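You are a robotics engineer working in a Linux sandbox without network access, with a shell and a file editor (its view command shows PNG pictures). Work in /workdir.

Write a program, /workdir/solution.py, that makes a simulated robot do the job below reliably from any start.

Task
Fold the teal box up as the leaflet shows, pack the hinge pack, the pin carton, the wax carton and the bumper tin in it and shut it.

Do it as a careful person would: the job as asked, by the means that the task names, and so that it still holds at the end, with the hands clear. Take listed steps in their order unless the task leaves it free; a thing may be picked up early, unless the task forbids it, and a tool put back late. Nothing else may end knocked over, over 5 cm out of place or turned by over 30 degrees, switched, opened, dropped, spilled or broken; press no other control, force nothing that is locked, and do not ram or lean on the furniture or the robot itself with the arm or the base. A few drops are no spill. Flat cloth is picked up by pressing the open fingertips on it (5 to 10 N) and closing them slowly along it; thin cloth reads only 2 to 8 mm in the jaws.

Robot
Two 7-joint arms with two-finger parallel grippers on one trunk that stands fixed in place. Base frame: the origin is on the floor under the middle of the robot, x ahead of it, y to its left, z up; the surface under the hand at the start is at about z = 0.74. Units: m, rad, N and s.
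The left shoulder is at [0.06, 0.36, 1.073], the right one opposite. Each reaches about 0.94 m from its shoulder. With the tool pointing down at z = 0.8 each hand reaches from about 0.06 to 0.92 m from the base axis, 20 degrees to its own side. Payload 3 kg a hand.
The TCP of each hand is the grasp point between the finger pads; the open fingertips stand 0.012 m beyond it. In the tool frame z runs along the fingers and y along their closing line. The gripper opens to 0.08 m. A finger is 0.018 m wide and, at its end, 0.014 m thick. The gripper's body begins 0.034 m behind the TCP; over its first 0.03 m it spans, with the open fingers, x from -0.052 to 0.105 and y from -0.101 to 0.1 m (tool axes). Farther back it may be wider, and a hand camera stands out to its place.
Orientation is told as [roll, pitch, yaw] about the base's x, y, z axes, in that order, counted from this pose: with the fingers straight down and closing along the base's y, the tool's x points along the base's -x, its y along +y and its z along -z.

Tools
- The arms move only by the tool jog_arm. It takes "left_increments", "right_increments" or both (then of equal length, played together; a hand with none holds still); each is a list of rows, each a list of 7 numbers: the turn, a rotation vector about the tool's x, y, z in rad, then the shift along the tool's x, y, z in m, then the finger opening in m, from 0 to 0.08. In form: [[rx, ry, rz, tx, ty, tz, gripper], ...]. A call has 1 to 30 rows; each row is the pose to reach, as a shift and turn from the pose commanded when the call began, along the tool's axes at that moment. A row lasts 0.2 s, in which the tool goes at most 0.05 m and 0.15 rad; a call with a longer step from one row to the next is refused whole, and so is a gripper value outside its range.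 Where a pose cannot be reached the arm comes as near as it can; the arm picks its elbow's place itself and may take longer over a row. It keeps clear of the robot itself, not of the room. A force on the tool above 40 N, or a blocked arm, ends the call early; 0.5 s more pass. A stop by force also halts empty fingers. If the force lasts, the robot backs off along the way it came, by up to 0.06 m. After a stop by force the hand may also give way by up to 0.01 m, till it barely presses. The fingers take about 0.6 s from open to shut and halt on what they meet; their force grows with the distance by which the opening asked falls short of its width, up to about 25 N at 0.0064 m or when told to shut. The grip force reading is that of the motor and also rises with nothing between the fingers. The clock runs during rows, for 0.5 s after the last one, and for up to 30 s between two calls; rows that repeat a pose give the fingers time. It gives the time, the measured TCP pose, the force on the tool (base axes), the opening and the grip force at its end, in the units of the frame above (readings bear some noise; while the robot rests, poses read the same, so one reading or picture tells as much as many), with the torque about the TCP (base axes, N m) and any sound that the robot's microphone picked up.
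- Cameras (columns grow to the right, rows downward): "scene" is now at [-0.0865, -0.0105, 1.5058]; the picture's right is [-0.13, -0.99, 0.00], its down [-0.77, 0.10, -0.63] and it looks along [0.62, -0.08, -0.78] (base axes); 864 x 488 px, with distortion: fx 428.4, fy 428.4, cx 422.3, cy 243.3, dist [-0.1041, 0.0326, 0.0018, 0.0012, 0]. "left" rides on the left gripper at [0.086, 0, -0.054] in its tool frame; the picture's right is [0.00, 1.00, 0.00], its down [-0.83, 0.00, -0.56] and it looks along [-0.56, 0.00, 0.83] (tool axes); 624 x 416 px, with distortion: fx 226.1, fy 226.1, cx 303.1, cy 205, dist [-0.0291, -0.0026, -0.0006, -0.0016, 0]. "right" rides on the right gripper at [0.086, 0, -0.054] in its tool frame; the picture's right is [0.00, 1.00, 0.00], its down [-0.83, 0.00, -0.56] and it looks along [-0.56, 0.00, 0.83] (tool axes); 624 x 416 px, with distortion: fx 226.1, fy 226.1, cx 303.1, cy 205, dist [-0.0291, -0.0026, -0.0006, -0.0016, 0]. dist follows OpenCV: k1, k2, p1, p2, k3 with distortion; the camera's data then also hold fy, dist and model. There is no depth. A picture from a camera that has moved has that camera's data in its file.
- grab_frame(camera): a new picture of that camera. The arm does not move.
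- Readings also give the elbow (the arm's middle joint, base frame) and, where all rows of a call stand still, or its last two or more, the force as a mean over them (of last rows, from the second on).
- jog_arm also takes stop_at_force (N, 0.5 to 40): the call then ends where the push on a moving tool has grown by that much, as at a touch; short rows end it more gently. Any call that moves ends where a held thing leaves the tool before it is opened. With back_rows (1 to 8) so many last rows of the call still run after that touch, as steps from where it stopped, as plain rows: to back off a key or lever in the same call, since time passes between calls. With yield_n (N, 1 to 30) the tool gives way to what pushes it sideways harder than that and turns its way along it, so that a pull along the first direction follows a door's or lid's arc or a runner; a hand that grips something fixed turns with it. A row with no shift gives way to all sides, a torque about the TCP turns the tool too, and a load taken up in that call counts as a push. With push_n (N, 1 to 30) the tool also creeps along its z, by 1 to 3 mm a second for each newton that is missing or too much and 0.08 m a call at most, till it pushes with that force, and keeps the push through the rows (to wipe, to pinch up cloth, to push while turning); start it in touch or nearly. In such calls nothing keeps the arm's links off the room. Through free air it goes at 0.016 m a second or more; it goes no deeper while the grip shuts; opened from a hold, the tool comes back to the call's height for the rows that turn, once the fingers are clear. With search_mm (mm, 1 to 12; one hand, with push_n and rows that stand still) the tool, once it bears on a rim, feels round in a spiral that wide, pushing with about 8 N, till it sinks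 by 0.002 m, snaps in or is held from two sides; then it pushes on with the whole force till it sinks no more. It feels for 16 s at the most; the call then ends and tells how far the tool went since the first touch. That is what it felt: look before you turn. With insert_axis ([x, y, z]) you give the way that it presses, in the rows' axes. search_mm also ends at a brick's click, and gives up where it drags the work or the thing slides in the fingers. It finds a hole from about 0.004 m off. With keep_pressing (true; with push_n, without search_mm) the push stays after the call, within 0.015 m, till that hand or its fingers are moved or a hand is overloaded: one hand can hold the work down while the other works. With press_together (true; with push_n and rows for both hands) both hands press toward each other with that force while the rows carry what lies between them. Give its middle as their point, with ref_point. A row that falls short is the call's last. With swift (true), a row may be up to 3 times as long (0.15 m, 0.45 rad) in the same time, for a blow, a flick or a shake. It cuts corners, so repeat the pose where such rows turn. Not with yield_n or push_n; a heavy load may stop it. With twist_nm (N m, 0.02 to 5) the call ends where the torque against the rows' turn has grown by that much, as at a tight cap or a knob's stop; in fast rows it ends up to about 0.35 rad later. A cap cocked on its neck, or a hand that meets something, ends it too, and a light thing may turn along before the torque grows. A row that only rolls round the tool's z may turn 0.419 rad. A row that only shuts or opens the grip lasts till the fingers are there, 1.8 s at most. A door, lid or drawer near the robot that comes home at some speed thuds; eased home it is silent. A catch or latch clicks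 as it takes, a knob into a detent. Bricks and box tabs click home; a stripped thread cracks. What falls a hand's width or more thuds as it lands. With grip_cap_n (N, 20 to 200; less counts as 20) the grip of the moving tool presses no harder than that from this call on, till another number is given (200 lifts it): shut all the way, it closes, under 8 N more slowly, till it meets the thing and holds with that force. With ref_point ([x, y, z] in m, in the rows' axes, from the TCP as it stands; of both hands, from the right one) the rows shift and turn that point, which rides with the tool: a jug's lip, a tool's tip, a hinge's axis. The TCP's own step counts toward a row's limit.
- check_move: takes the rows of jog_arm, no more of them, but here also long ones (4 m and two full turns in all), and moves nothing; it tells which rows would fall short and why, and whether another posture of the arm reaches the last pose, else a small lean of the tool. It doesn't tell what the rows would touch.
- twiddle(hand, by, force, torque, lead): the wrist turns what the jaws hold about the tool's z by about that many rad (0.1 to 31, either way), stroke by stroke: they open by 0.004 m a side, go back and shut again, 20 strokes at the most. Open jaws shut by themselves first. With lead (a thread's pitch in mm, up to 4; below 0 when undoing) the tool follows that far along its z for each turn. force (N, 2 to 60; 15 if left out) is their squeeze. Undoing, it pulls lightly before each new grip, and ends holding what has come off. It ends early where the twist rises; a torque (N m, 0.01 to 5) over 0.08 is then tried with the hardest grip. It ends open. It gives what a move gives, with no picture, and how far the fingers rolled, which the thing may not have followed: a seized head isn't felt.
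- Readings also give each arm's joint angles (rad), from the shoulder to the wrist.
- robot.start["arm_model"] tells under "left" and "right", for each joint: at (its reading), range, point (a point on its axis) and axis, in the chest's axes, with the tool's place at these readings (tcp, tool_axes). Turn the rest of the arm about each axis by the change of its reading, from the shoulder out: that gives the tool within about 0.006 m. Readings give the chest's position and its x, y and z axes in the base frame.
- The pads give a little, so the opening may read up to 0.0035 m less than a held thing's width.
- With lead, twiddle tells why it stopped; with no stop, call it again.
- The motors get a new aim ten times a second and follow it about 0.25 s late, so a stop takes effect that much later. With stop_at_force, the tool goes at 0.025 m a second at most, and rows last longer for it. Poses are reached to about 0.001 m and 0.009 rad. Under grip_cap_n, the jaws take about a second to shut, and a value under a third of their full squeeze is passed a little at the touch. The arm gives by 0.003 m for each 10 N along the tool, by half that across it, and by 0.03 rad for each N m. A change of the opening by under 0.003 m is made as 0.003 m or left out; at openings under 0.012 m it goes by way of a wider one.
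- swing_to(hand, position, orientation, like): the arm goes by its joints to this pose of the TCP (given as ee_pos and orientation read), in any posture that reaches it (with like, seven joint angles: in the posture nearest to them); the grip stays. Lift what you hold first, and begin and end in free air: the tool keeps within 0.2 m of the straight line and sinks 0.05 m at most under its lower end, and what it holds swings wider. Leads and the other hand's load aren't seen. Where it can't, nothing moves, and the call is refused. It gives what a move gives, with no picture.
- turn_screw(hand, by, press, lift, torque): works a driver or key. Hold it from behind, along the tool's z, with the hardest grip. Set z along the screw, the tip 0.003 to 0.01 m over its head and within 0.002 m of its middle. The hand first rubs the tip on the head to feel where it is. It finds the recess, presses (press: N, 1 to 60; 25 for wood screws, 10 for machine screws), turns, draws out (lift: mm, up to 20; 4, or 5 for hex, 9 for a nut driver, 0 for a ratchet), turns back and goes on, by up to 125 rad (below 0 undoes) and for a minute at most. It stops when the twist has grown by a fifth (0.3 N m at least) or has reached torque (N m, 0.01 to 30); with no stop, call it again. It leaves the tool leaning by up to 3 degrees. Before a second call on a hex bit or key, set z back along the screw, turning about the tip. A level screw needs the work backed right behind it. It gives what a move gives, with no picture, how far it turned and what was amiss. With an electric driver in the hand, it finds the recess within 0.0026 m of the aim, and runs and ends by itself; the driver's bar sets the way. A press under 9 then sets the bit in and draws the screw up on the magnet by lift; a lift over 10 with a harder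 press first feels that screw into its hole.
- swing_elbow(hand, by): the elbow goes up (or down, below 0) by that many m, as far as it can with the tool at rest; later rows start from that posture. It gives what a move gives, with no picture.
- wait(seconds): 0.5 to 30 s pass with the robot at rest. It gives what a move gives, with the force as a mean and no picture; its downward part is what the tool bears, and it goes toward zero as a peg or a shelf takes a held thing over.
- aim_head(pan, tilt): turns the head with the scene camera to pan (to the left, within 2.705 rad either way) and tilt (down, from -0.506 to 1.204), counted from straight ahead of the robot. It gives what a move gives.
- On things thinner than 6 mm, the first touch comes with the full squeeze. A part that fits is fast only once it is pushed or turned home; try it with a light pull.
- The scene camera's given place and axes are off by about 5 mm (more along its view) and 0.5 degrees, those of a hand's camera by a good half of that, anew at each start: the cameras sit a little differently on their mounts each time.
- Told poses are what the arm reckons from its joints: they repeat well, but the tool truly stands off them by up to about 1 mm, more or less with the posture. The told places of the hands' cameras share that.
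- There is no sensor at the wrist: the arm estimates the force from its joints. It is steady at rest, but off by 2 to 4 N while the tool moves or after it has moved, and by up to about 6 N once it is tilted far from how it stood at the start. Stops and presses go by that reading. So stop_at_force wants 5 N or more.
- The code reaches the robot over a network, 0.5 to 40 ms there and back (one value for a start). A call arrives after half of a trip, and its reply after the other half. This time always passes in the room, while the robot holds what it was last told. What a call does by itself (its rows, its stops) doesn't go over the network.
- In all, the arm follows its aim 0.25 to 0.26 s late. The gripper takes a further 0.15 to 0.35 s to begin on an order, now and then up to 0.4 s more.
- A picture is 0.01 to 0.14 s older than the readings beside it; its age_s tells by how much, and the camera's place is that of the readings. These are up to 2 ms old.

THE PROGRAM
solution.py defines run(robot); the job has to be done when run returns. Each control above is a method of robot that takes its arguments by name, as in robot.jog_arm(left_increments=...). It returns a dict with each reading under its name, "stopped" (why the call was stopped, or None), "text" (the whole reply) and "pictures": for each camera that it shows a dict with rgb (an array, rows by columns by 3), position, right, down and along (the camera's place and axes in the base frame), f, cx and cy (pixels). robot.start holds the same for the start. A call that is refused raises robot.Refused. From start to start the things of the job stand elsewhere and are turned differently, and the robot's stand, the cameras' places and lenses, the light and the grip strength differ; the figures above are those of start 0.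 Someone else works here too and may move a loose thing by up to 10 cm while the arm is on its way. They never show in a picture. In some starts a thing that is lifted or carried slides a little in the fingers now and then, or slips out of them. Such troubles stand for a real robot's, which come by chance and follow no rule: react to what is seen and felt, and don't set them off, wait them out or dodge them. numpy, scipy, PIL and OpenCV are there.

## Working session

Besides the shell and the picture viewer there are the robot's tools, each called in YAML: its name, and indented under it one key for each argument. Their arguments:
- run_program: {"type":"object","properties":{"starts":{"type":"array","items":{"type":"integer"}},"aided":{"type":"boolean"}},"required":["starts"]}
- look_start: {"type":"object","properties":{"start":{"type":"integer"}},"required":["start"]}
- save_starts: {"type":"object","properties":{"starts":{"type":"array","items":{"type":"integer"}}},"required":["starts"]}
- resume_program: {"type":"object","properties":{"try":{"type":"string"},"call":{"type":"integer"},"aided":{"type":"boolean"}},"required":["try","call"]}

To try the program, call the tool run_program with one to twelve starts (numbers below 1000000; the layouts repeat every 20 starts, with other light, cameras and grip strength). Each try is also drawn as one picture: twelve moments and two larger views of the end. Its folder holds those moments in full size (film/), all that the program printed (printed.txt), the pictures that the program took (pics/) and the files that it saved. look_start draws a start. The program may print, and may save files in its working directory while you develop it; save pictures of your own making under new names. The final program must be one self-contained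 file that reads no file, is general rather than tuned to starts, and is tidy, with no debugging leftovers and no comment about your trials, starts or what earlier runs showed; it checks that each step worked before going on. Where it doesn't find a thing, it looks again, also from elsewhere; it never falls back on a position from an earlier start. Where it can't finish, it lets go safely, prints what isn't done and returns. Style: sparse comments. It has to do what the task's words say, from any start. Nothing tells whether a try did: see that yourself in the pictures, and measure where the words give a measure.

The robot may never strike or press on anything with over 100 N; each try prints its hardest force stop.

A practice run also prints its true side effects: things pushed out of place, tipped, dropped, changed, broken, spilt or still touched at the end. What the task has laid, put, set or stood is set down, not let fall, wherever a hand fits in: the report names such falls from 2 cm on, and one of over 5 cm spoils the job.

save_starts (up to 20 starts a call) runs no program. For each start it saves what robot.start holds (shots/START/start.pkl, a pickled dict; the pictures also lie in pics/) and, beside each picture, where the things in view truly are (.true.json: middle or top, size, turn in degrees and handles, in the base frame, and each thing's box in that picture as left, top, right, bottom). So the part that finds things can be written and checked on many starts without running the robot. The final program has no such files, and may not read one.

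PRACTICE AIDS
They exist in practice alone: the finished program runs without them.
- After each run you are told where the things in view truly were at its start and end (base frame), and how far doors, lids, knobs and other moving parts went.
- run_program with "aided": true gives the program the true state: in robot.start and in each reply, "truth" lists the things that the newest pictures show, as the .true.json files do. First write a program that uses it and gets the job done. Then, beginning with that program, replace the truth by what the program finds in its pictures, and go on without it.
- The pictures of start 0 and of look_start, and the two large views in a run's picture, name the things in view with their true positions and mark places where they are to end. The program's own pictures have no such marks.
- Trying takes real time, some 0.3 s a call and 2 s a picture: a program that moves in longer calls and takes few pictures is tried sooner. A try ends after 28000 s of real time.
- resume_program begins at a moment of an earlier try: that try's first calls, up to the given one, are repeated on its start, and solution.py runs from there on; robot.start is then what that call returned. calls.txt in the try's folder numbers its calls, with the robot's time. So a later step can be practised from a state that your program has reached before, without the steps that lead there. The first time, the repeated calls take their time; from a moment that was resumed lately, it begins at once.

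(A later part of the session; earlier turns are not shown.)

```bash
cd /workdir; ls; wc dev/p/*; cat dev/p/a_geom.py dev/p/b_vis.py
```

```text
dev
pics
runs
shots
solution.py
start0
  171   709  5610 dev/p/a_geom.py
  392  2605 19737 dev/p/b_vis.py
  186  1019  8548 dev/p/c_arms.py
  697  4054 36691 dev/p/d_job.py
 1446  8387 70586 total
"""Fold the teal box, pack the four things in it and shut it.

Box frame: origin under the middle of the base panel, u across, v toward the lid, z up.
Lengths are in metres, angles in degrees.
"""
from contextlib import suppress
from itertools import product

import cv2
import numpy as np
from scipy.spatial.transform import Rotation as Rot

D = np.pi / 180
TABLE = 0.74
HALF = 0.0015
UP = np.array([0.0, 0.0, 1.0])


class Retry(Exception):
    """A step went wrong, and another attempt may mend it."""


class GiveUp(Exception):
    """The job can't be finished."""


def turn(axis, angle):
    return Rot.from_rotvec(np.asarray(axis, float) * angle * D).as_matrix()


def rx(angle):
    return turn((1, 0, 0), angle)


def ry(angle):
    return turn((0, 1, 0), angle)


def rz(angle):
    return turn((0, 0, 1), angle)


def sin(angle):
    return np.sin(angle * D)


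def cos(angle):
    return np.cos(angle * D)


def wrap(angle):
    return (angle + 180) % 360 - 180


def vec(*values):
    return np.array(values, float)


def length(v):
    return float(np.linalg.norm(v))


# ---------------------------------------------------------------- the card

SIDE_U, BASE_V, EAR_V, WING_U = 0.0965, 0.0865, 0.0833, 0.0922
WALL, LID = 0.0491, 0.163
LID_V = BASE_V + WALL
FLAP_V = LID_V + LID


class Panel:
    """A convex piece of the flat blank, hinged on its parent."""

    def __init__(self, parent, hinge, outward, outline):
        self.parent = parent
        self.hinge = vec(*hinge, 0)
        self.axis = np.cross(vec(*outward, 0), UP)
        corners = np.array(outline, float)
        if cv2.contourArea(corners.astype(np.float32), True) < 0:
            corners = corners[::-1]
        self.corners = np.c_[corners, np.zeros(len(corners))]
        edges = np.roll(self.corners, -1, 0) - self.corners
        spans = np.linalg.norm(edges, axis=1)
        self.normals = np.cross(edges / spans[:, None], UP)
        self.limits = (self.normals * self.corners).sum(1)
        counts = np.ceil(spans / 0.006).astype(int)
        self.points = np.vstack([c + np.outer((np.arange(n) + 0.5) / n, e)
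                                 for c, e, n in zip(self.corners, edges, counts)])
        self.outward = np.repeat(self.normals, counts, 0)

    def holds(self, points, margin=0.0):
        return (points @ self.normals.T < self.limits + margin).all(1)


def blank():
    def band(v0, v1, w0, w1=None):
        w1 = w0 if w1 is None else w1
        return [(-w0, v0), (w0, v0), (w1, v1), (-w1, v1)]

    def across(parent, v0, v1, *widths):
        return Panel(parent, (0, v0), (0, np.sign(v0)), band(v0, v1, *widths))

    panels = {
        'base': Panel(None, (0, 0), (0, 0), band(-BASE_V, BASE_V, SIDE_U)),
        'front': across('base', -BASE_V, -LID_V, 0.098),
        'top': across('front', -LID_V, -0.1425, 0.0935),
        'inner': across('top', -0.1425, -0.1875, 0.0935, 0.091),
        'back': across('base', BASE_V, LID_V, 0.098),
        'lid': across('back', LID_V, FLAP_V, WING_U),
        'flap': across('lid', FLAP_V, 0.339, 0.0875, 0.0755),
    }
    wing = [(0, 0.1425), (0.008, 0.1445), (0.016, 0.1495), (0.024, 0.1575), (0.033, 0.171),
            (0.041, 0.187), (0.041, 0.275), (0, 0.292)]
    for s in (-1, 1):
        panels['side', s] = Panel('base', (s * SIDE_U, 0), (s, 0),
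                                  [(s * u, v) for u, v in ((SIDE_U, -EAR_V), (0.1455, -EAR_V),
                                                           (0.1455, EAR_V), (SIDE_U, EAR_V))])
        for e, end in ((-1, 0.1414), (1, 0.1392)):
            ear = [(0.0995, EAR_V), (0.0995, end), (0.1335, end), (0.1435, end - 0.018), (0.1435, EAR_V)]
            panels['ear', s, e] = Panel(('side', s), (0, e * EAR_V), (0, e), [(s * u, e * v) for u, v in ear])
        panels['wing', s] = Panel('lid', (s * WING_U, 0), (s, 0), [(s * (WING_U + d), v) for d, v in wing])
    inner = panels['inner']
    plain = (inner.points[:, 1] > -0.187) | (abs(abs(inner.points[:, 0]) - 0.054) > 0.02)
    inner.points, inner.outward = inner.points[plain], inner.outward[plain]
    for name, panel in panels.items():
        beyond = panel.points + 0.0005 * panel.outward
        joined = [p for key, p in panels.items() if key == panel.parent or p.parent == name]
        panel.creased = np.any([p.holds(beyond) for p in joined], 0)
    return panels


PANELS = blank()
HINGES = [name for name in PANELS if name != 'base']


class Box:
    """Where the base panel is and how far each other panel is folded."""

    def __init__(self, origin, axes, fold=None):
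        self.origin = np.array(origin, float)
        self.axes = axes
        self.fold = {name: 0.0 for name in HINGES} | (fold or {})

    @classmethod
    def lying(cls, x, y, yaw, fold=None):
        return cls((x, y, TABLE), rz(yaw), fold)

    @property
    def yaw(self):
        return np.arctan2(self.axes[1, 0], self.axes[0, 0]) / D

    def folded(self, fold):
        return Box(self.origin, self.axes, self.fold | fold)

    def world(self, p):
        return self.origin + np.asarray(p, float) @ self.axes.T

    def local(self, p):
        return (np.asarray(p, float) - self.origin) @ self.axes

    def frames(self):
        frames = {'base': (self.axes, self.world(HALF * UP))}
        for name in HINGES:
            panel = PANELS[name]
            R, t = frames[panel.parent]
            bent = R @ turn(panel.axis, self.fold[name])
            frames[name] = (bent, t + (R - bent) @ panel.hinge)
        return frames

    def outlines(self):
        return [PANELS[name].corners @ R.T + t for name, (R, t) in self.frames().items()]


# ---------------------------------------------------------------- seeing

class View:
    """A picture with its camera; fix corrects the camera's mount (shift and turn in its own axes)."""

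    def __init__(self, camera, picture, fix=np.zeros(6)):
        self.camera, self.picture = camera, picture
        self.rgb = cv2.GaussianBlur(np.asarray(picture['rgb'], np.float32), (0, 0), 0.7)
        r, g, b = np.moveaxis(self.rgb + 4, -1, 0)
        self.green = np.log(g / r)
        self.blue = np.log(b / g)
        self.contrast = g - r
        self.teal = ((self.green > 0.28) & (abs(self.blue + 0.05) < 0.27)).astype(np.float32)
        self.mount(fix)
        a, b = (from_above(self, c)[75:190, 90:230] for c in (self.green, self.blue))
        brown = (abs(a + 0.2) < 0.22) & (abs(b + 0.4) < 0.2)
        wood = (np.median(a[brown]), np.median(b[brown])) if brown.sum() > 300 else (-0.21, -0.36)
        a, b = self.green - wood[0], self.blue - wood[1]
        self.hue, self.chroma = np.arctan2(b, a) / D % 360, np.hypot(a, b)

    def mount(self, fix):
        told = np.array([self.picture[k] for k in ('right', 'down', 'along')], float).T
        self.eye = np.array(self.picture['position'], float) + told @ fix[:3]
        self.axes = told @ Rot.from_rotvec(fix[3:]).as_matrix()

    def project(self, points):
        c = self.picture
        x, y, z = np.moveaxis((points - self.eye) @ self.axes, -1, 0)
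        ahead = z > 0.01
        x, y = x / np.maximum(z, 0.01), y / np.maximum(z, 0.01)
        k1, k2, p1, p2, k3 = c.get('dist', np.zeros(5))
        r2 = x * x + y * y
        k = 1 + r2 * (k1 + r2 * (k2 + r2 * k3))
        col = (x * k + 2 * p1 * x * y + p2 * (r2 + 2 * x * x)) * c['f'] + c['cx']
        row = (y * k + p1 * (r2 + 2 * y * y) + 2 * p2 * x * y) * c.get('fy', c['f']) + c['cy']
        return np.where((ahead & (r2 < 3.5))[..., None], np.stack([col, row], -1), -1e3)

    def on_plane(self, pixel, z):
        c = self.picture
        lens = np.array([[c['f'], 0, c['cx']], [0, c.get('fy', c['f']), c['cy']], [0, 0, 1]])
        x, y = cv2.undistortPoints(vec(*pixel).reshape(1, 1, 2), lens, vec(*c.get('dist', np.zeros(5))))[0, 0]
        ray = self.axes @ (x, y, 1)
        return self.eye + ray * (z - self.eye[2]) / min(ray[2], -1e-3)

    def shows(self, pixels, margin=3):
        return ((pixels > margin) & (pixels < vec(*self.teal.shape[::-1]) - 1 - margin)).all(-1)

    @staticmethod
    def sample(image, pixels):
        return cv2.remap(image, pixels.astype(np.float32), None, cv2.INTER_LINEAR)


def ray_hits(frames, eye, rays):
    """How far along each ray it first meets the card."""
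    nearest = np.full(len(rays), np.inf)
    for name, (R, t) in frames.items():
        start, way = (eye - t) @ R, rays @ R
        k = -start[2] / np.where(abs(way[:, 2]) < 1e-9, 1e-9, way[:, 2])
        inside = PANELS[name].holds(start + k[:, None] * way, 0.0005) & (k > 0)
        nearest[inside] = np.minimum(nearest, k)[inside]
    return nearest


def card_edges(view, frames, reach):
    """Match the card's outline and its brown cut edges with the picture, within reach pixels.

    Gives the matched points, their panels, their misfit in pixels, its gradient in space,
    and how many points should be in view.
    """
    parts = []
    for index, (name, (R, t)) in enumerate(frames.items()):
        panel = PANELS[name]
        face = R[:, 2] * HALF * np.sign((view.eye - t) @ R[:, 2])
        parts.append(np.hstack([panel.points @ R.T + t, panel.outward @ R.T,
                                np.tile(np.r_[face, index], (len(panel.points), 1)), panel.creased[:, None]]))
    parts = np.vstack(parts)
    parts = parts[view.shows(view.project(parts[:, :3]))]
    mid, outward, face = parts[:, :3], parts[:, 3:6], parts[:, 6:9]
    owner, creased = parts[:, 9].astype(int), parts[:, 10] > 0
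    ray = mid - view.eye
    distance = np.linalg.norm(ray, axis=1)
    pixel = (distance / view.picture['f'])[:, None]
    aside = np.cross(np.cross(face, outward), ray)
    aside *= (np.sign((aside * outward).sum(1)) / np.linalg.norm(aside, axis=1).clip(1e-12))[:, None]
    hits = [ray_hits(frames, view.eye, ray + k * aside) for k in (0, 0.003 + 2 * pixel, -0.002 - 2 * pixel)]
    seen = (hits[0] > 1 - 0.005 / distance) & np.isfinite(hits[2])
    rim = seen & np.isinf(hits[1])
    strip = -2 * (face * aside).sum(1) / pixel[:, 0]
    line = seen & ~rim & ~creased & (hits[1] > 1 + 0.012 / distance) & (strip > 1)
    use = rim | line
    if use.sum() < 3:
        return mid[:0], owner[:0], distance[:0], mid[:0], 0
    points = (mid + rim[:, None] * np.where(creased[:, None], HALF * aside, face))[use]
    at = view.project(points)
    slopes = np.stack([view.project(points + e) - at for e in np.eye(3) * 1e-4], -1) / 1e-4
    along = np.einsum('nij,nj->ni', slopes, np.cross(face, outward)[use])
    normal = along[:, ::-1] * (1, -1) / np.linalg.norm(along, axis=1, keepdims=True).clip(1e-12)
    normal *= np.sign(np.einsum('ni,nij,nj->n', normal, slopes, aside[use]))[:, None]

    pad = 7
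    steps = np.arange(-reach - pad, reach + pad + 1)
    path = at[:, None] + steps[:, None] * normal[:, None]
    contrast, teal = view.sample(view.contrast, path), view.sample(view.teal, path)
    level = view.sample(view.rgb[..., 1].copy(), path) + 20
    inside = view.shows(path, 0)
    rows, cols = np.arange(len(at))[:, None], np.arange(pad, len(steps) - pad)
    wide = np.where(line, np.clip(np.round(strip / 2 + 1.5), 2, pad), 3)[use].astype(int)[:, None]
    before, after = cols - wide, cols + wide
    step = (contrast[:, cols - 1] - contrast[:, cols + 1]) / level[rows, before]
    step *= (teal[rows, before] > 0.5) & (teal[rows, after] < 0.5)
    dip = (np.minimum(contrast[rows, before], contrast[rows, after]) - contrast[:, cols]) / level[:, cols]
    dip *= (teal[rows, before] > 0.5) & (teal[rows, after] > 0.5)
    response = np.where(rim[use, None], step, dip) * inside[rows, before] * inside[rows, after]
    inner = response[:, 1:-1]
    peak = (inner > 0.09) & (inner >= response[:, :-2]) & (inner >= response[:, 2:])
    best = np.argmax(peak * np.minimum(inner, 0.25) / (1 + (steps[cols][1:-1] / reach * 2) ** 2), 1)
    a, b, c = (response[rows[:, 0], best + k] for k in range(3))
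    misfit = best + 1 - reach + 0.5 * (a - c) / np.minimum(a - 2 * b + c, -1e-6)
    found = peak.any(1)
    gradient = np.einsum('ni,nij->nj', normal, slopes)
    return points[found], owner[use][found], misfit[found], gradient[found], int(use.sum())


def carried_by():
    names = list(PANELS)
    table = np.zeros((len(names), len(HINGES)))
    for i, name in enumerate(names):
        while name != 'base':
            table[i, HINGES.index(name)] = 1
            name = PANELS[name].parent
    return table


CARRIED_BY = carried_by()
MOUNT_PLAY = {'scene': np.r_[0.005, 0.005, 0.008, [0.5 * D] * 3],
              'left': np.r_[[0.003] * 3, [0.3 * D] * 3], 'right': np.r_[[0.003] * 3, [0.3 * D] * 3]}


def fit_box(views, guess, loose=None, shift=0.01, aloft=False, fixes=None, reaches=(16, 16, 10, 10, 6, 4, 3, 3)):
    """Fit the card to the views. loose gives the play of fold angles; fixes are refined if given.

    The result carries the share of its edges that were found, and the doubt of each angle.
    """
    cameras = list(fixes or ())
    lift = shift if aloft else 1e-6
    play = np.r_[shift, shift, lift, 5 * lift, 5 * lift, 5 * shift,
                 [(loose or {}).get(name, 1e-3) * D for name in HINGES],
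                 [p for c in cameras for p in MOUNT_PLAY[c]]]
    x = np.zeros(len(play))
    first = 6 + len(HINGES)
    for i, c in enumerate(cameras):
        x[first + 6 * i:first + 6 * i + 6] = fixes[c]

    def apply():
        for i, c in enumerate(cameras):
            fixes[c] = x[first + 6 * i:first + 6 * i + 6].copy()
            for view in views:
                if view.camera == c:
                    view.mount(fixes[c])
        return Box(guess.origin + x[:3], Rot.from_rotvec(x[3:6]).as_matrix() @ guess.axes,
                   {name: guess.fold[name] + a / D for name, a in zip(HINGES, x[6:first])})

    for reach in reaches:
        box = apply()
        frames = box.frames()
        axes = np.array([frames[n][0] @ PANELS[n].axis for n in HINGES])
        pivots = np.array([frames[n][0] @ PANELS[n].hinge + frames[n][1] for n in HINGES])
        rows, misfits, expected = [], [], 0
        for view in views:
            points, owner, misfit, g, count = card_edges(view, frames, reach)
            J = np.zeros((len(points), len(x)))
            J[:, :3], J[:, 3:6] = g, np.cross(points - box.origin, g)
            J[:, 6:first] = (np.cross(points[:, None] - pivots, g[:, None]) * axes).sum(2) * CARRIED_BY[owner]
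            if view.camera in cameras:
                k = first + 6 * cameras.index(view.camera)
                J[:, k:k + 6] = -np.hstack([g @ view.axes, np.cross(points - view.eye, g) @ view.axes])
            rows.append(J)
            misfits.append(misfit)
            expected += count
        J, misfit = np.vstack(rows), np.concatenate(misfits)
        step = np.zeros(len(x))
        for scale in np.geomspace(reach / 2, max(0.6, reach / 8), 4):
            weight = 1 / (1 + ((misfit - J @ step) / scale) ** 2) ** 2 / max(1.5, scale) ** 2
            normal = J.T @ (J * weight[:, None]) + np.diag(play ** -2.0)
            step = np.linalg.solve(normal, J.T @ (weight * misfit) - x / play ** 2)
        x += step
    box = apply()
    box.found = float((abs(misfit - J @ step) < 1.3).sum() / max(expected, 30))
    box.doubt = dict(zip(HINGES, np.sqrt(np.diag(np.linalg.inv(normal)))[6:first] / D))
    return box


CELL = 0.004
CORNER = vec(0.1, -0.7)
GRID = np.stack(np.meshgrid(np.arange(230), np.arange(300), indexing='ij'), -1) * CELL + CORNER


def from_above(view, image, z=TABLE):
    """The picture laid on the table's plane; rows run along x, columns along y."""
    return view.sample(image, view.project(np.dstack([GRID, np.full(GRID.shape[:2], z)])))


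def paint(image, points, value):
    cells = (np.asarray(points)[:, :2] - CORNER)[:, ::-1] / CELL
    cv2.fillConvexPoly(image, cv2.convexHull(np.round(cells * 16).astype(np.int32)), value, shift=4)
    return image


def shadow(eye, points):
    return eye + (points - eye) * ((TABLE - eye[2]) / np.minimum(points[:, 2:] - eye[2], -0.01))


def search_box(view, fold):
    """Coarse place of the box on the table, from its silhouette at every yaw."""
    teal = from_above(view, view.teal)
    count, _, stats, middles = cv2.connectedComponentsWithStats((teal > 0.5).astype(np.uint8))
    if count < 2:
        return None
    middle = CORNER + middles[1 + np.argmax(stats[1:, cv2.CC_STAT_AREA]), ::-1] * CELL
    best = (-np.inf, None)
    for yaw in range(-180, 180, 5):
        centre = np.vstack(Box.lying(0, 0, yaw, fold).outlines()).mean(0)[:2]
        box = Box.lying(*(middle - centre), yaw, fold)
        shape = np.zeros(teal.shape, np.float32)
        for outline in box.outlines():
            paint(shape, shadow(view.eye, outline), 1)
        scores = cv2.matchTemplate(np.pad(teal - 0.4, 20), shape, cv2.TM_CCORR)
        _, score, _, (col, row) = cv2.minMaxLoc(scores)
        if score > best[0]:
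            best = (score, Box.lying(*(box.origin[:2] + (vec(row, col) - 20) * CELL), yaw, fold))
    return best[1]


def grow(mask, cells):
    return cv2.distanceTransform((mask == 0).astype(np.uint8), cv2.DIST_L2, 5) <= cells


class Thing:
    """One of the things to pack. Its hue is the direction from the wood's colour in the chroma plane."""

    def __init__(self, name, size, hues, vivid, slot, round_=False):
        self.name, self.size, self.hues, self.vivid, self.slot = name, vec(*size), hues, vivid, slot
        self.round = round_
        if round_:
            ring = [(cos(a), sin(a)) for a in range(0, 360, 15)]
        else:
            ring = [(-1, -1), (1, -1), (1, 1), (-1, 1)]
        self.shape = np.array([(x / 2, y / 2, z) for x, y in ring for z in (0, 1)]) * self.size

    def corners(self, place, floor=TABLE):
        return self.shape @ rz(place[2]).T + (place[0], place[1], floor)

    def colour(self, view):
        return view.chroma * ((view.hue > self.hues[0]) & (view.hue < self.hues[1]))

    def find(self, view, wanted, floor=TABLE):
        """Best (x, y, yaw) among the places that wanted() accepts, and how well it fits (1 is perfect)."""
        count, _, stats, middles = cv2.connectedComponentsWithStats((self.colour(view) > self.vivid).astype(np.uint8))
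        best = (None, 0.0)
        for index in 1 + np.argsort(-stats[1:, cv2.CC_STAT_AREA]):
            seed = view.on_plane(middles[index], floor + self.size[2] / 2)
            tried = best[0] is not None and length(seed[:2] - best[0][:2]) < self.size[0] / 2
            area = stats[index, cv2.CC_STAT_AREA] * (length(seed - view.eye) / view.picture['f']) ** 2
            if stats[index, cv2.CC_STAT_AREA] >= 4 and 2e-5 < area < 0.008 and wanted(seed) and not tried:
                place, score = self.match(view, seed, floor)
                score = (score + 0.5) / 1.5 * min(1, area / 1.5e-4) ** 0.5
                if score > best[1]:
                    best = (place, score)
        return best

    def match(self, view, seed, floor):
        radius = int(1.25 * self.size[0] * view.picture['f'] / ((seed - view.eye) @ view.axes[:, 2])) + 10
        corner = np.round(view.project(seed)).astype(int) - radius
        window = corner + np.stack(np.meshgrid(*[np.arange(2 * radius)] * 2), -1)
        light, chroma, teal = (view.sample(c, window) for c in (view.rgb[..., 2].copy(), view.chroma, view.teal))
        own = view.sample(self.colour(view), window)
        ground = (light > 0) & ((chroma < 0.15) | (teal > 0.5))
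        bright = np.clip((light / np.median(light[ground] if ground.any() else light + 1) - 1.2) / 0.3, 0, 1)
        evidence = np.where(chroma < 0.5, np.maximum(np.clip((chroma - 0.2) / 0.08, -1, 0.3), 2 * bright - 1), -1)
        evidence = np.where(teal > 0.5, -1, evidence)
        evidence = np.maximum(evidence, np.clip((own - self.vivid + 0.25) / 0.1, -1, 1.5)) * (light > 0)
        evidence = cv2.GaussianBlur(evidence.astype(np.float32), (0, 0), 1.0)

        def slide(place):
            outline = view.project(self.corners(place, floor)) - corner
            start = np.floor(outline.min(0)) - 1
            width, height = np.minimum(np.ceil(outline.max(0) - start) + 2, 2 * radius - 3).astype(int)
            fine = np.zeros((4 * height, 4 * width), np.float32)
            cv2.fillConvexPoly(fine, cv2.convexHull(np.round((outline - start) * 64 + 24).astype(np.int32)), 1, shift=4)
            shape = cv2.resize(fine, (width, height), interpolation=cv2.INTER_AREA)
            scores = cv2.matchTemplate(evidence, shape, cv2.TM_CCORR) / max(shape.sum(), 1)
            rows, cols = np.indices(scores.shape)
            scores[view.sample(shape, radius - np.dstack([cols, rows])) == 0] = -2
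            row, col = np.unravel_index(np.argmax(scores), scores.shape)
            top = np.maximum(scores - scores.max() + 0.05, 0) * (np.hypot(rows - row, cols - col) < 4)
            shift = vec((top * cols).sum(), (top * rows).sum()) / top.sum() - start
            middle = vec(*place[:2], seed[2])
            return vec(*view.on_plane(view.project(middle) + shift, middle[2])[:2], place[2]), float(scores.max())

        place = vec(*seed[:2], 0)
        for turns in ([0], [0]) if self.round else (range(0, 180, 15), range(-15, 16, 5), range(-4, 5, 2)):
            place, score = max((slide(place + (0, 0, a)) for a in turns), key=lambda found: found[1])
        return place, score


THINGS = [
    Thing('hinge pack', (0.072, 0.046, 0.021), (33, 70), 0.8, (0.034, 0.036)),
    Thing('bumper tin', (0.044, 0.044, 0.020), (140, 206), 0.5, (-0.034, -0.043), round_=True),
    Thing('pin carton', (0.056, 0.038, 0.020), (251, 300), 0.45, (0.036, -0.037)),
    Thing('wax carton', (0.078, 0.028, 0.018), (210, 249), 0.45, (-0.038, 0.029)),
]


def bare_wood(view):
    """For each cell of the grid, whether the picture shows wood there."""
    return from_above(view, (cv2.medianBlur(view.chroma, 3) < 0.15).astype(np.float32)) > 0.5


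def table_edges(view, box):
    """x of the table's near edge and y of its right edge."""
    shade = np.log(from_above(view, view.rgb.sum(2)) + 10)
    warmth = -from_above(view, view.blue)
    known = from_above(view, 1 - view.teal) > 0.99
    known = cv2.erode(known.astype(np.uint8), np.ones((5, 5))) > 0
    x, y = GRID[:, 0, 0], GRID[0, :, 1]

    def strongest(rise, valid, along, low, high):
        profile = np.array([np.median(r[v]) if v.sum() > 8 else 0 for r, v in zip(rise, valid)])
        profile = profile * ((along > low) & (along < high))
        k = int(np.flatnonzero(profile >= 0.5 * profile.max())[-1])
        k += int(np.argmax(profile[k - 3:k + 1])) - 3
        around = np.maximum(profile[k - 2:k + 3], 0)
        return float(around @ along[k - 2:k + 3] / around.sum()) if profile[k] > 0.03 else None

    rise = np.gradient(0.5 * shade + warmth, axis=1)
    rows = (x > box.origin[0] - 0.05) & (x < box.origin[0] + 0.4)
    right = strongest(rise[rows].T, known[rows].T, y, box.origin[1] - 0.45, box.origin[1])
    if right is None:
        return None, None
    cols = (y > right + 0.02) & (y < right + 0.55)
    rise = np.gradient(shade, axis=0) * np.roll(~grow(~bare_wood(view), 2), -5, 0)
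    near = strongest(rise[:, cols], known[:, cols], x, 0.12, box.origin[0])
    return near, right


def cells(points):
    index = np.round((np.asarray(points)[..., :2] - CORNER) / CELL).astype(int)
    return tuple(np.moveaxis(np.clip(index, 0, np.array(GRID.shape[:2]) - 1), -1, 0))


def blank_map():
    return np.zeros(GRID.shape[:2], np.float32)


def box_heights(box):
    heights = blank_map()
    for name, (R, t) in box.frames().items():
        rim = PANELS[name].points
        inner = rim.mean(0) + np.linspace(0, 1, 24)[:, None, None] * (rim - rim.mean(0))
        points = inner.reshape(-1, 3) @ R.T + t
        np.maximum.at(heights, cells(points), points[:, 2] + HALF - TABLE)
    return cv2.morphologyEx(heights, cv2.MORPH_CLOSE, np.ones((3, 3)))


class Bench:
    """The table's edges and the heights of all that stands on it and is not part of the job."""

    def __init__(self, view, box, places):
        self.near, self.right = table_edges(view, box)
        if self.near is None:
            raise Retry("the table's edges are not seen")
        ours = blank_map()
        for points in box.outlines() + [thing.corners(place) for thing, place in places.items()]:
            paint(ours, shadow(view.eye, points), 1)
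        top = (GRID[..., 0] > self.near) & (GRID[..., 1] > self.right)
        other = ~grow(~top, 3) & ~bare_wood(view) & ~grow(ours, 4)
        other = cv2.morphologyEx(other.astype(np.uint8), cv2.MORPH_OPEN, np.ones((4, 4)))
        depth = cv2.distanceTransform(other, cv2.DIST_L2, 5) * CELL
        self.heights = other * np.clip(2 * (depth - CELL), 0.043, 0.27)
        self.free = ~grow(~top, 9) & ~grow(other, 3)

        x = max(0.455, self.near + 0.115)
        strip = other[abs(GRID[:, 0, 0] - x) < 0.1].mean(0) > 0.3
        self.left = min([*GRID[0, strip & (GRID[0, :, 1] > self.right + 0.4), 1], self.right + 0.65])
        # The blank is folded with its front strip over the table's edge, the tray where both hands reach it.
        self.fold_place = Box.lying(x, self.right + 0.13, 0)
        self.tray_place = Box.lying(x, max(self.right + 0.13, min(-0.21, self.left - 0.41)), 0)

    def holds(self, point, margin=0.0):
        return self.near + margin < point[0] < 1.0 and self.right + margin < point[1] < self.left + 0.08
```

```bash
cd /workdir; cat dev/p/c_arms.py
```

```text
# ---------------------------------------------------------------- moving

HANDS = ('left', 'right')
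DOWN = np.diag([-1.0, 1.0, -1.0])
TIP = 0.012
FINGER = 0.014
SHOULDER = {'left': vec(0.06, 0.36), 'right': vec(0.06, -0.36)}
PARK = {'left': vec(0.42, 0.3, 1.12), 'right': vec(0.42, -0.52, 1.08)}
STRAIGHT = np.eye(3)
LEVEL = rx(90)
# The fingers close along u, and the camera points away from the other hand.
ACROSS = {'left': rz(-90), 'right': rz(90)}


def pose_at(box, point, lean, grip=None, side=0.0):
    """Tool pose that puts the fingertips' middle, or the spot side along the closing line, on a point of the box."""
    R = box.axes @ lean @ DOWN
    return box.world(point) - R @ (0, side, TIP), R, grip


def upright(place, height, yaw, grip=None):
    return vec(place[0], place[1], TABLE + height + TIP), rz(yaw) @ DOWN, grip


def fingers(opening):
    return [(None, None, opening)]


def azimuth(hand, place):
    dx, dy = place[:2] - SHOULDER[hand]
    return np.arctan2(dy, dx) / D


def reaches(hand, place):
    return 0.28 < length(place[:2] - SHOULDER[hand]) < 0.79


def wrist_yaw(hand, place, yaw):
    """The yaw, unwrapped into the wrist's range at this place, or None."""
    middle = azimuth(hand, place) + (-45 if hand == 'left' else 45)
    return middle + wrap(yaw - middle) if abs(wrap(yaw - middle)) < 152 else None


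def hand_points(opening):
    """Underside of the hand: tool x, tool y and height over the fingertips."""
    def patch(x0, x1, y0, y1, height):
        xs, ys = (np.linspace(a, b, int((b - a) / 0.006) + 2) for a, b in ((x0, x1), (y0, y1)))
        return [(x, s * y, height) for x in xs for y in ys for s in (-1, 1)]

    outer = opening / 2 + FINGER
    return np.array(patch(-0.009, 0.009, opening / 2, outer, 0) + patch(-0.012, 0.012, outer, outer + 0.008, 0.02)
                    + patch(-0.014, 0.014, outer, outer + 0.024, 0.03) + patch(-0.05, 0.05, 0, 0.101, 0.046)
                    + patch(0.05, 0.11, 0, 0.045, 0.046) + patch(-0.07, 0.125, 0, 0.065, 0.11))


def room(heights, points, place, height, yaw):
    """Least gap between the hand's underside and what stands below it."""
    flat = points[:, :2] @ (rz(yaw) @ DOWN)[:2, :2].T + place[:2]
    return float((height + points[:, 2] - heights[cells(flat)]).min())


def widen(heights, count):
    return cv2.dilate(heights, cv2.getStructuringElement(cv2.MORPH_ELLIPSE, (2 * count + 1,) * 2))


class Arms:
    """Moves the hands through absolute poses: (position, tool axes, opening), None for unchanged."""

    def __init__(self, robot):
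        self.robot, self.reply = robot, robot.start
        self.aim = {hand: self.pose(hand) for hand in HANDS}
        self.grip = {hand: self.width(hand) for hand in HANDS}
        self.parked = set()
        self.laden = False
        self.clicks = 0

    def pose(self, hand):
        turned = Rot.from_euler('xyz', self.reply[hand + '_orientation']).as_matrix()
        return vec(*self.reply[hand + '_ee_pos']), turned @ DOWN

    def width(self, hand):
        return float(self.reply[hand + '_grip_width'])

    def note(self, reply):
        self.reply = reply
        self.clicks += sum(line.count('click') for line in reply['text'].split('\n') if line.startswith('heard'))

    def wait(self, seconds):
        self.note(self.robot.wait(seconds=seconds))

    def rows(self, paths, step, hold):
        rows = [{hand: (*self.aim[hand], self.grip[hand]) for hand in paths}]
        for i in range(max(map(len, paths.values()))):
            start, legs, count = rows[-1], {}, 1
            for hand, path in paths.items():
                goal = [old if new is None else new for old, new in zip(start[hand], path[min(i, len(path) - 1)])]
                shift, spin = goal[0] - start[hand][0], Rot.from_matrix(start[hand][1].T @ goal[1]).as_rotvec()
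                legs[hand] = shift, spin, goal[2]
                count = max(count, length(shift) / step, length(spin) / (0.13 if step > 0.008 else 0.06))
            for t in np.linspace(0, 1, int(np.ceil(count - 1e-6)) + 1)[1:]:
                rows.append({hand: (start[hand][0] + t * shift,
                                    start[hand][1] @ Rot.from_rotvec(t * spin).as_matrix(), grip)
                             for hand, (shift, spin, grip) in legs.items()})
        return rows[1:] + rows[-1:] * hold

    def move(self, paths, step=0.04, hold=0, **options):
        """Gives False if stop_at_force ended the move; raises Retry if anything else did."""
        rows = self.rows(paths, step, hold)
        self.parked -= set(paths)
        for _ in range(len(rows)):
            batch, rows = rows[:30], rows[30:]
            for hand in paths:
                p0, R0 = self.aim[hand]
                options[hand + '_increments'] = [
                    [*Rot.from_matrix(R0.T @ R).as_rotvec().tolist(), *((p - p0) @ R0).tolist(),
                     float(np.clip(grip, 0, 0.08))] for p, R, grip in (row[hand] for row in batch)]
            self.note(self.robot.jog_arm(**options))
            stopped = self.reply['stopped']
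            miss = [max(length(row[h][0] - self.pose(h)[0])
                        + 0.1 * Rot.from_matrix(row[h][1].T @ self.pose(h)[1]).magnitude() for h in paths)
                    for row in batch]
            short = miss[-1] > 0.018 or 'out of reach' in self.reply['text']
            reached = int(np.argmin(miss)) if stopped else len(batch) - 1
            for hand in paths:
                self.aim[hand] = self.pose(hand) if stopped or short else batch[-1][hand][:2]
                self.grip[hand] = batch[reached][hand][2]
            if stopped and 'left the' in stopped and not self.laden:
                rest = batch[min(reached + 1, len(batch) - 1):] + rows
                rows = self.rows({hand: [row[hand] for row in rest] for hand in paths}, 0.04, 0)
            elif stopped and 'stop_at_force' in options and 'left the' not in stopped:
                return False
            elif stopped or short:
                raise Retry(stopped or 'a hand fell short of its pose')
            if not rows:
                break
        return True

    def clamp(self, hand, thickness, play, cap=200):
        self.move({hand: fingers(0)}, hold=3 if cap == 200 else 6, grip_cap_n=cap)
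        self.check_grip(hand, thickness, play)

    def check_grip(self, hand, thickness, play):
        if abs(self.width(hand) - thickness) > play:
            raise Retry(f'the {hand} jaws read {self.width(hand):.4f} m instead of {thickness:.4f} m')

    def swing(self, hand, position, yaw, grip=None):
        """To an upright pose in free air, with the elbow up and the forearm untwisted."""
        side = -1 if hand == 'left' else 1
        heading = azimuth(hand, position)
        far = length(position[:2] - SHOULDER[hand])
        bend = [float(np.interp(far, (0.36, 0.55, 0.7), q)) for q in ((-0.45, 0.05, 0.55), (2.4, 1.95, 1.2), (1.2, 1.15, 1.4))]
        like = [side * heading * D, bend[0], 0.0, bend[1], 0.0, bend[2], side * (heading - yaw) * D]
        self.note(self.robot.swing_to(hand=hand, position=position.tolist(), orientation=[0.0, 0.0, float(wrap(yaw) * D)],
                                      like=[float(q) for q in like]))
        self.parked.discard(hand)
        stopped = self.reply['stopped']
        self.aim[hand] = self.pose(hand) if stopped else (position, rz(yaw) @ DOWN)
        if stopped:
            raise Retry(stopped)
        if grip is not None and abs(grip - self.grip[hand]) > 0.001:
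            self.move({hand: fingers(grip)}, hold=1)

    def rise(self, hand, z):
        position = self.aim[hand][0]
        if position[2] < z - 0.02:
            outward = position[:2] - SHOULDER[hand]
            first = vec(*position[:2], max(position[2], min(z, TABLE + 0.22)))
            self.move({hand: [(first, None, None),
                              (vec(*(SHOULDER[hand] + outward * min(1, 0.68 / length(outward))), z), None, None)]})

    def park(self, *hands):
        for hand in hands:
            if hand not in self.parked:
                self.rise(hand, PARK[hand][2])
                self.swing(hand, PARK[hand], 0, 0.08)
                self.parked.add(hand)

    def hover(self, hand, pose, yaw):
        """From anywhere high up to a pose, by way of an upright one above it."""
        outward = pose[0][:2] - SHOULDER[hand]
        above = SHOULDER[hand] + outward * min(1, 0.68 / length(outward))
        self.rise(hand, 1.06)
        self.swing(hand, vec(*above, 1.07), yaw)
        self.move({hand: [pose]})
```

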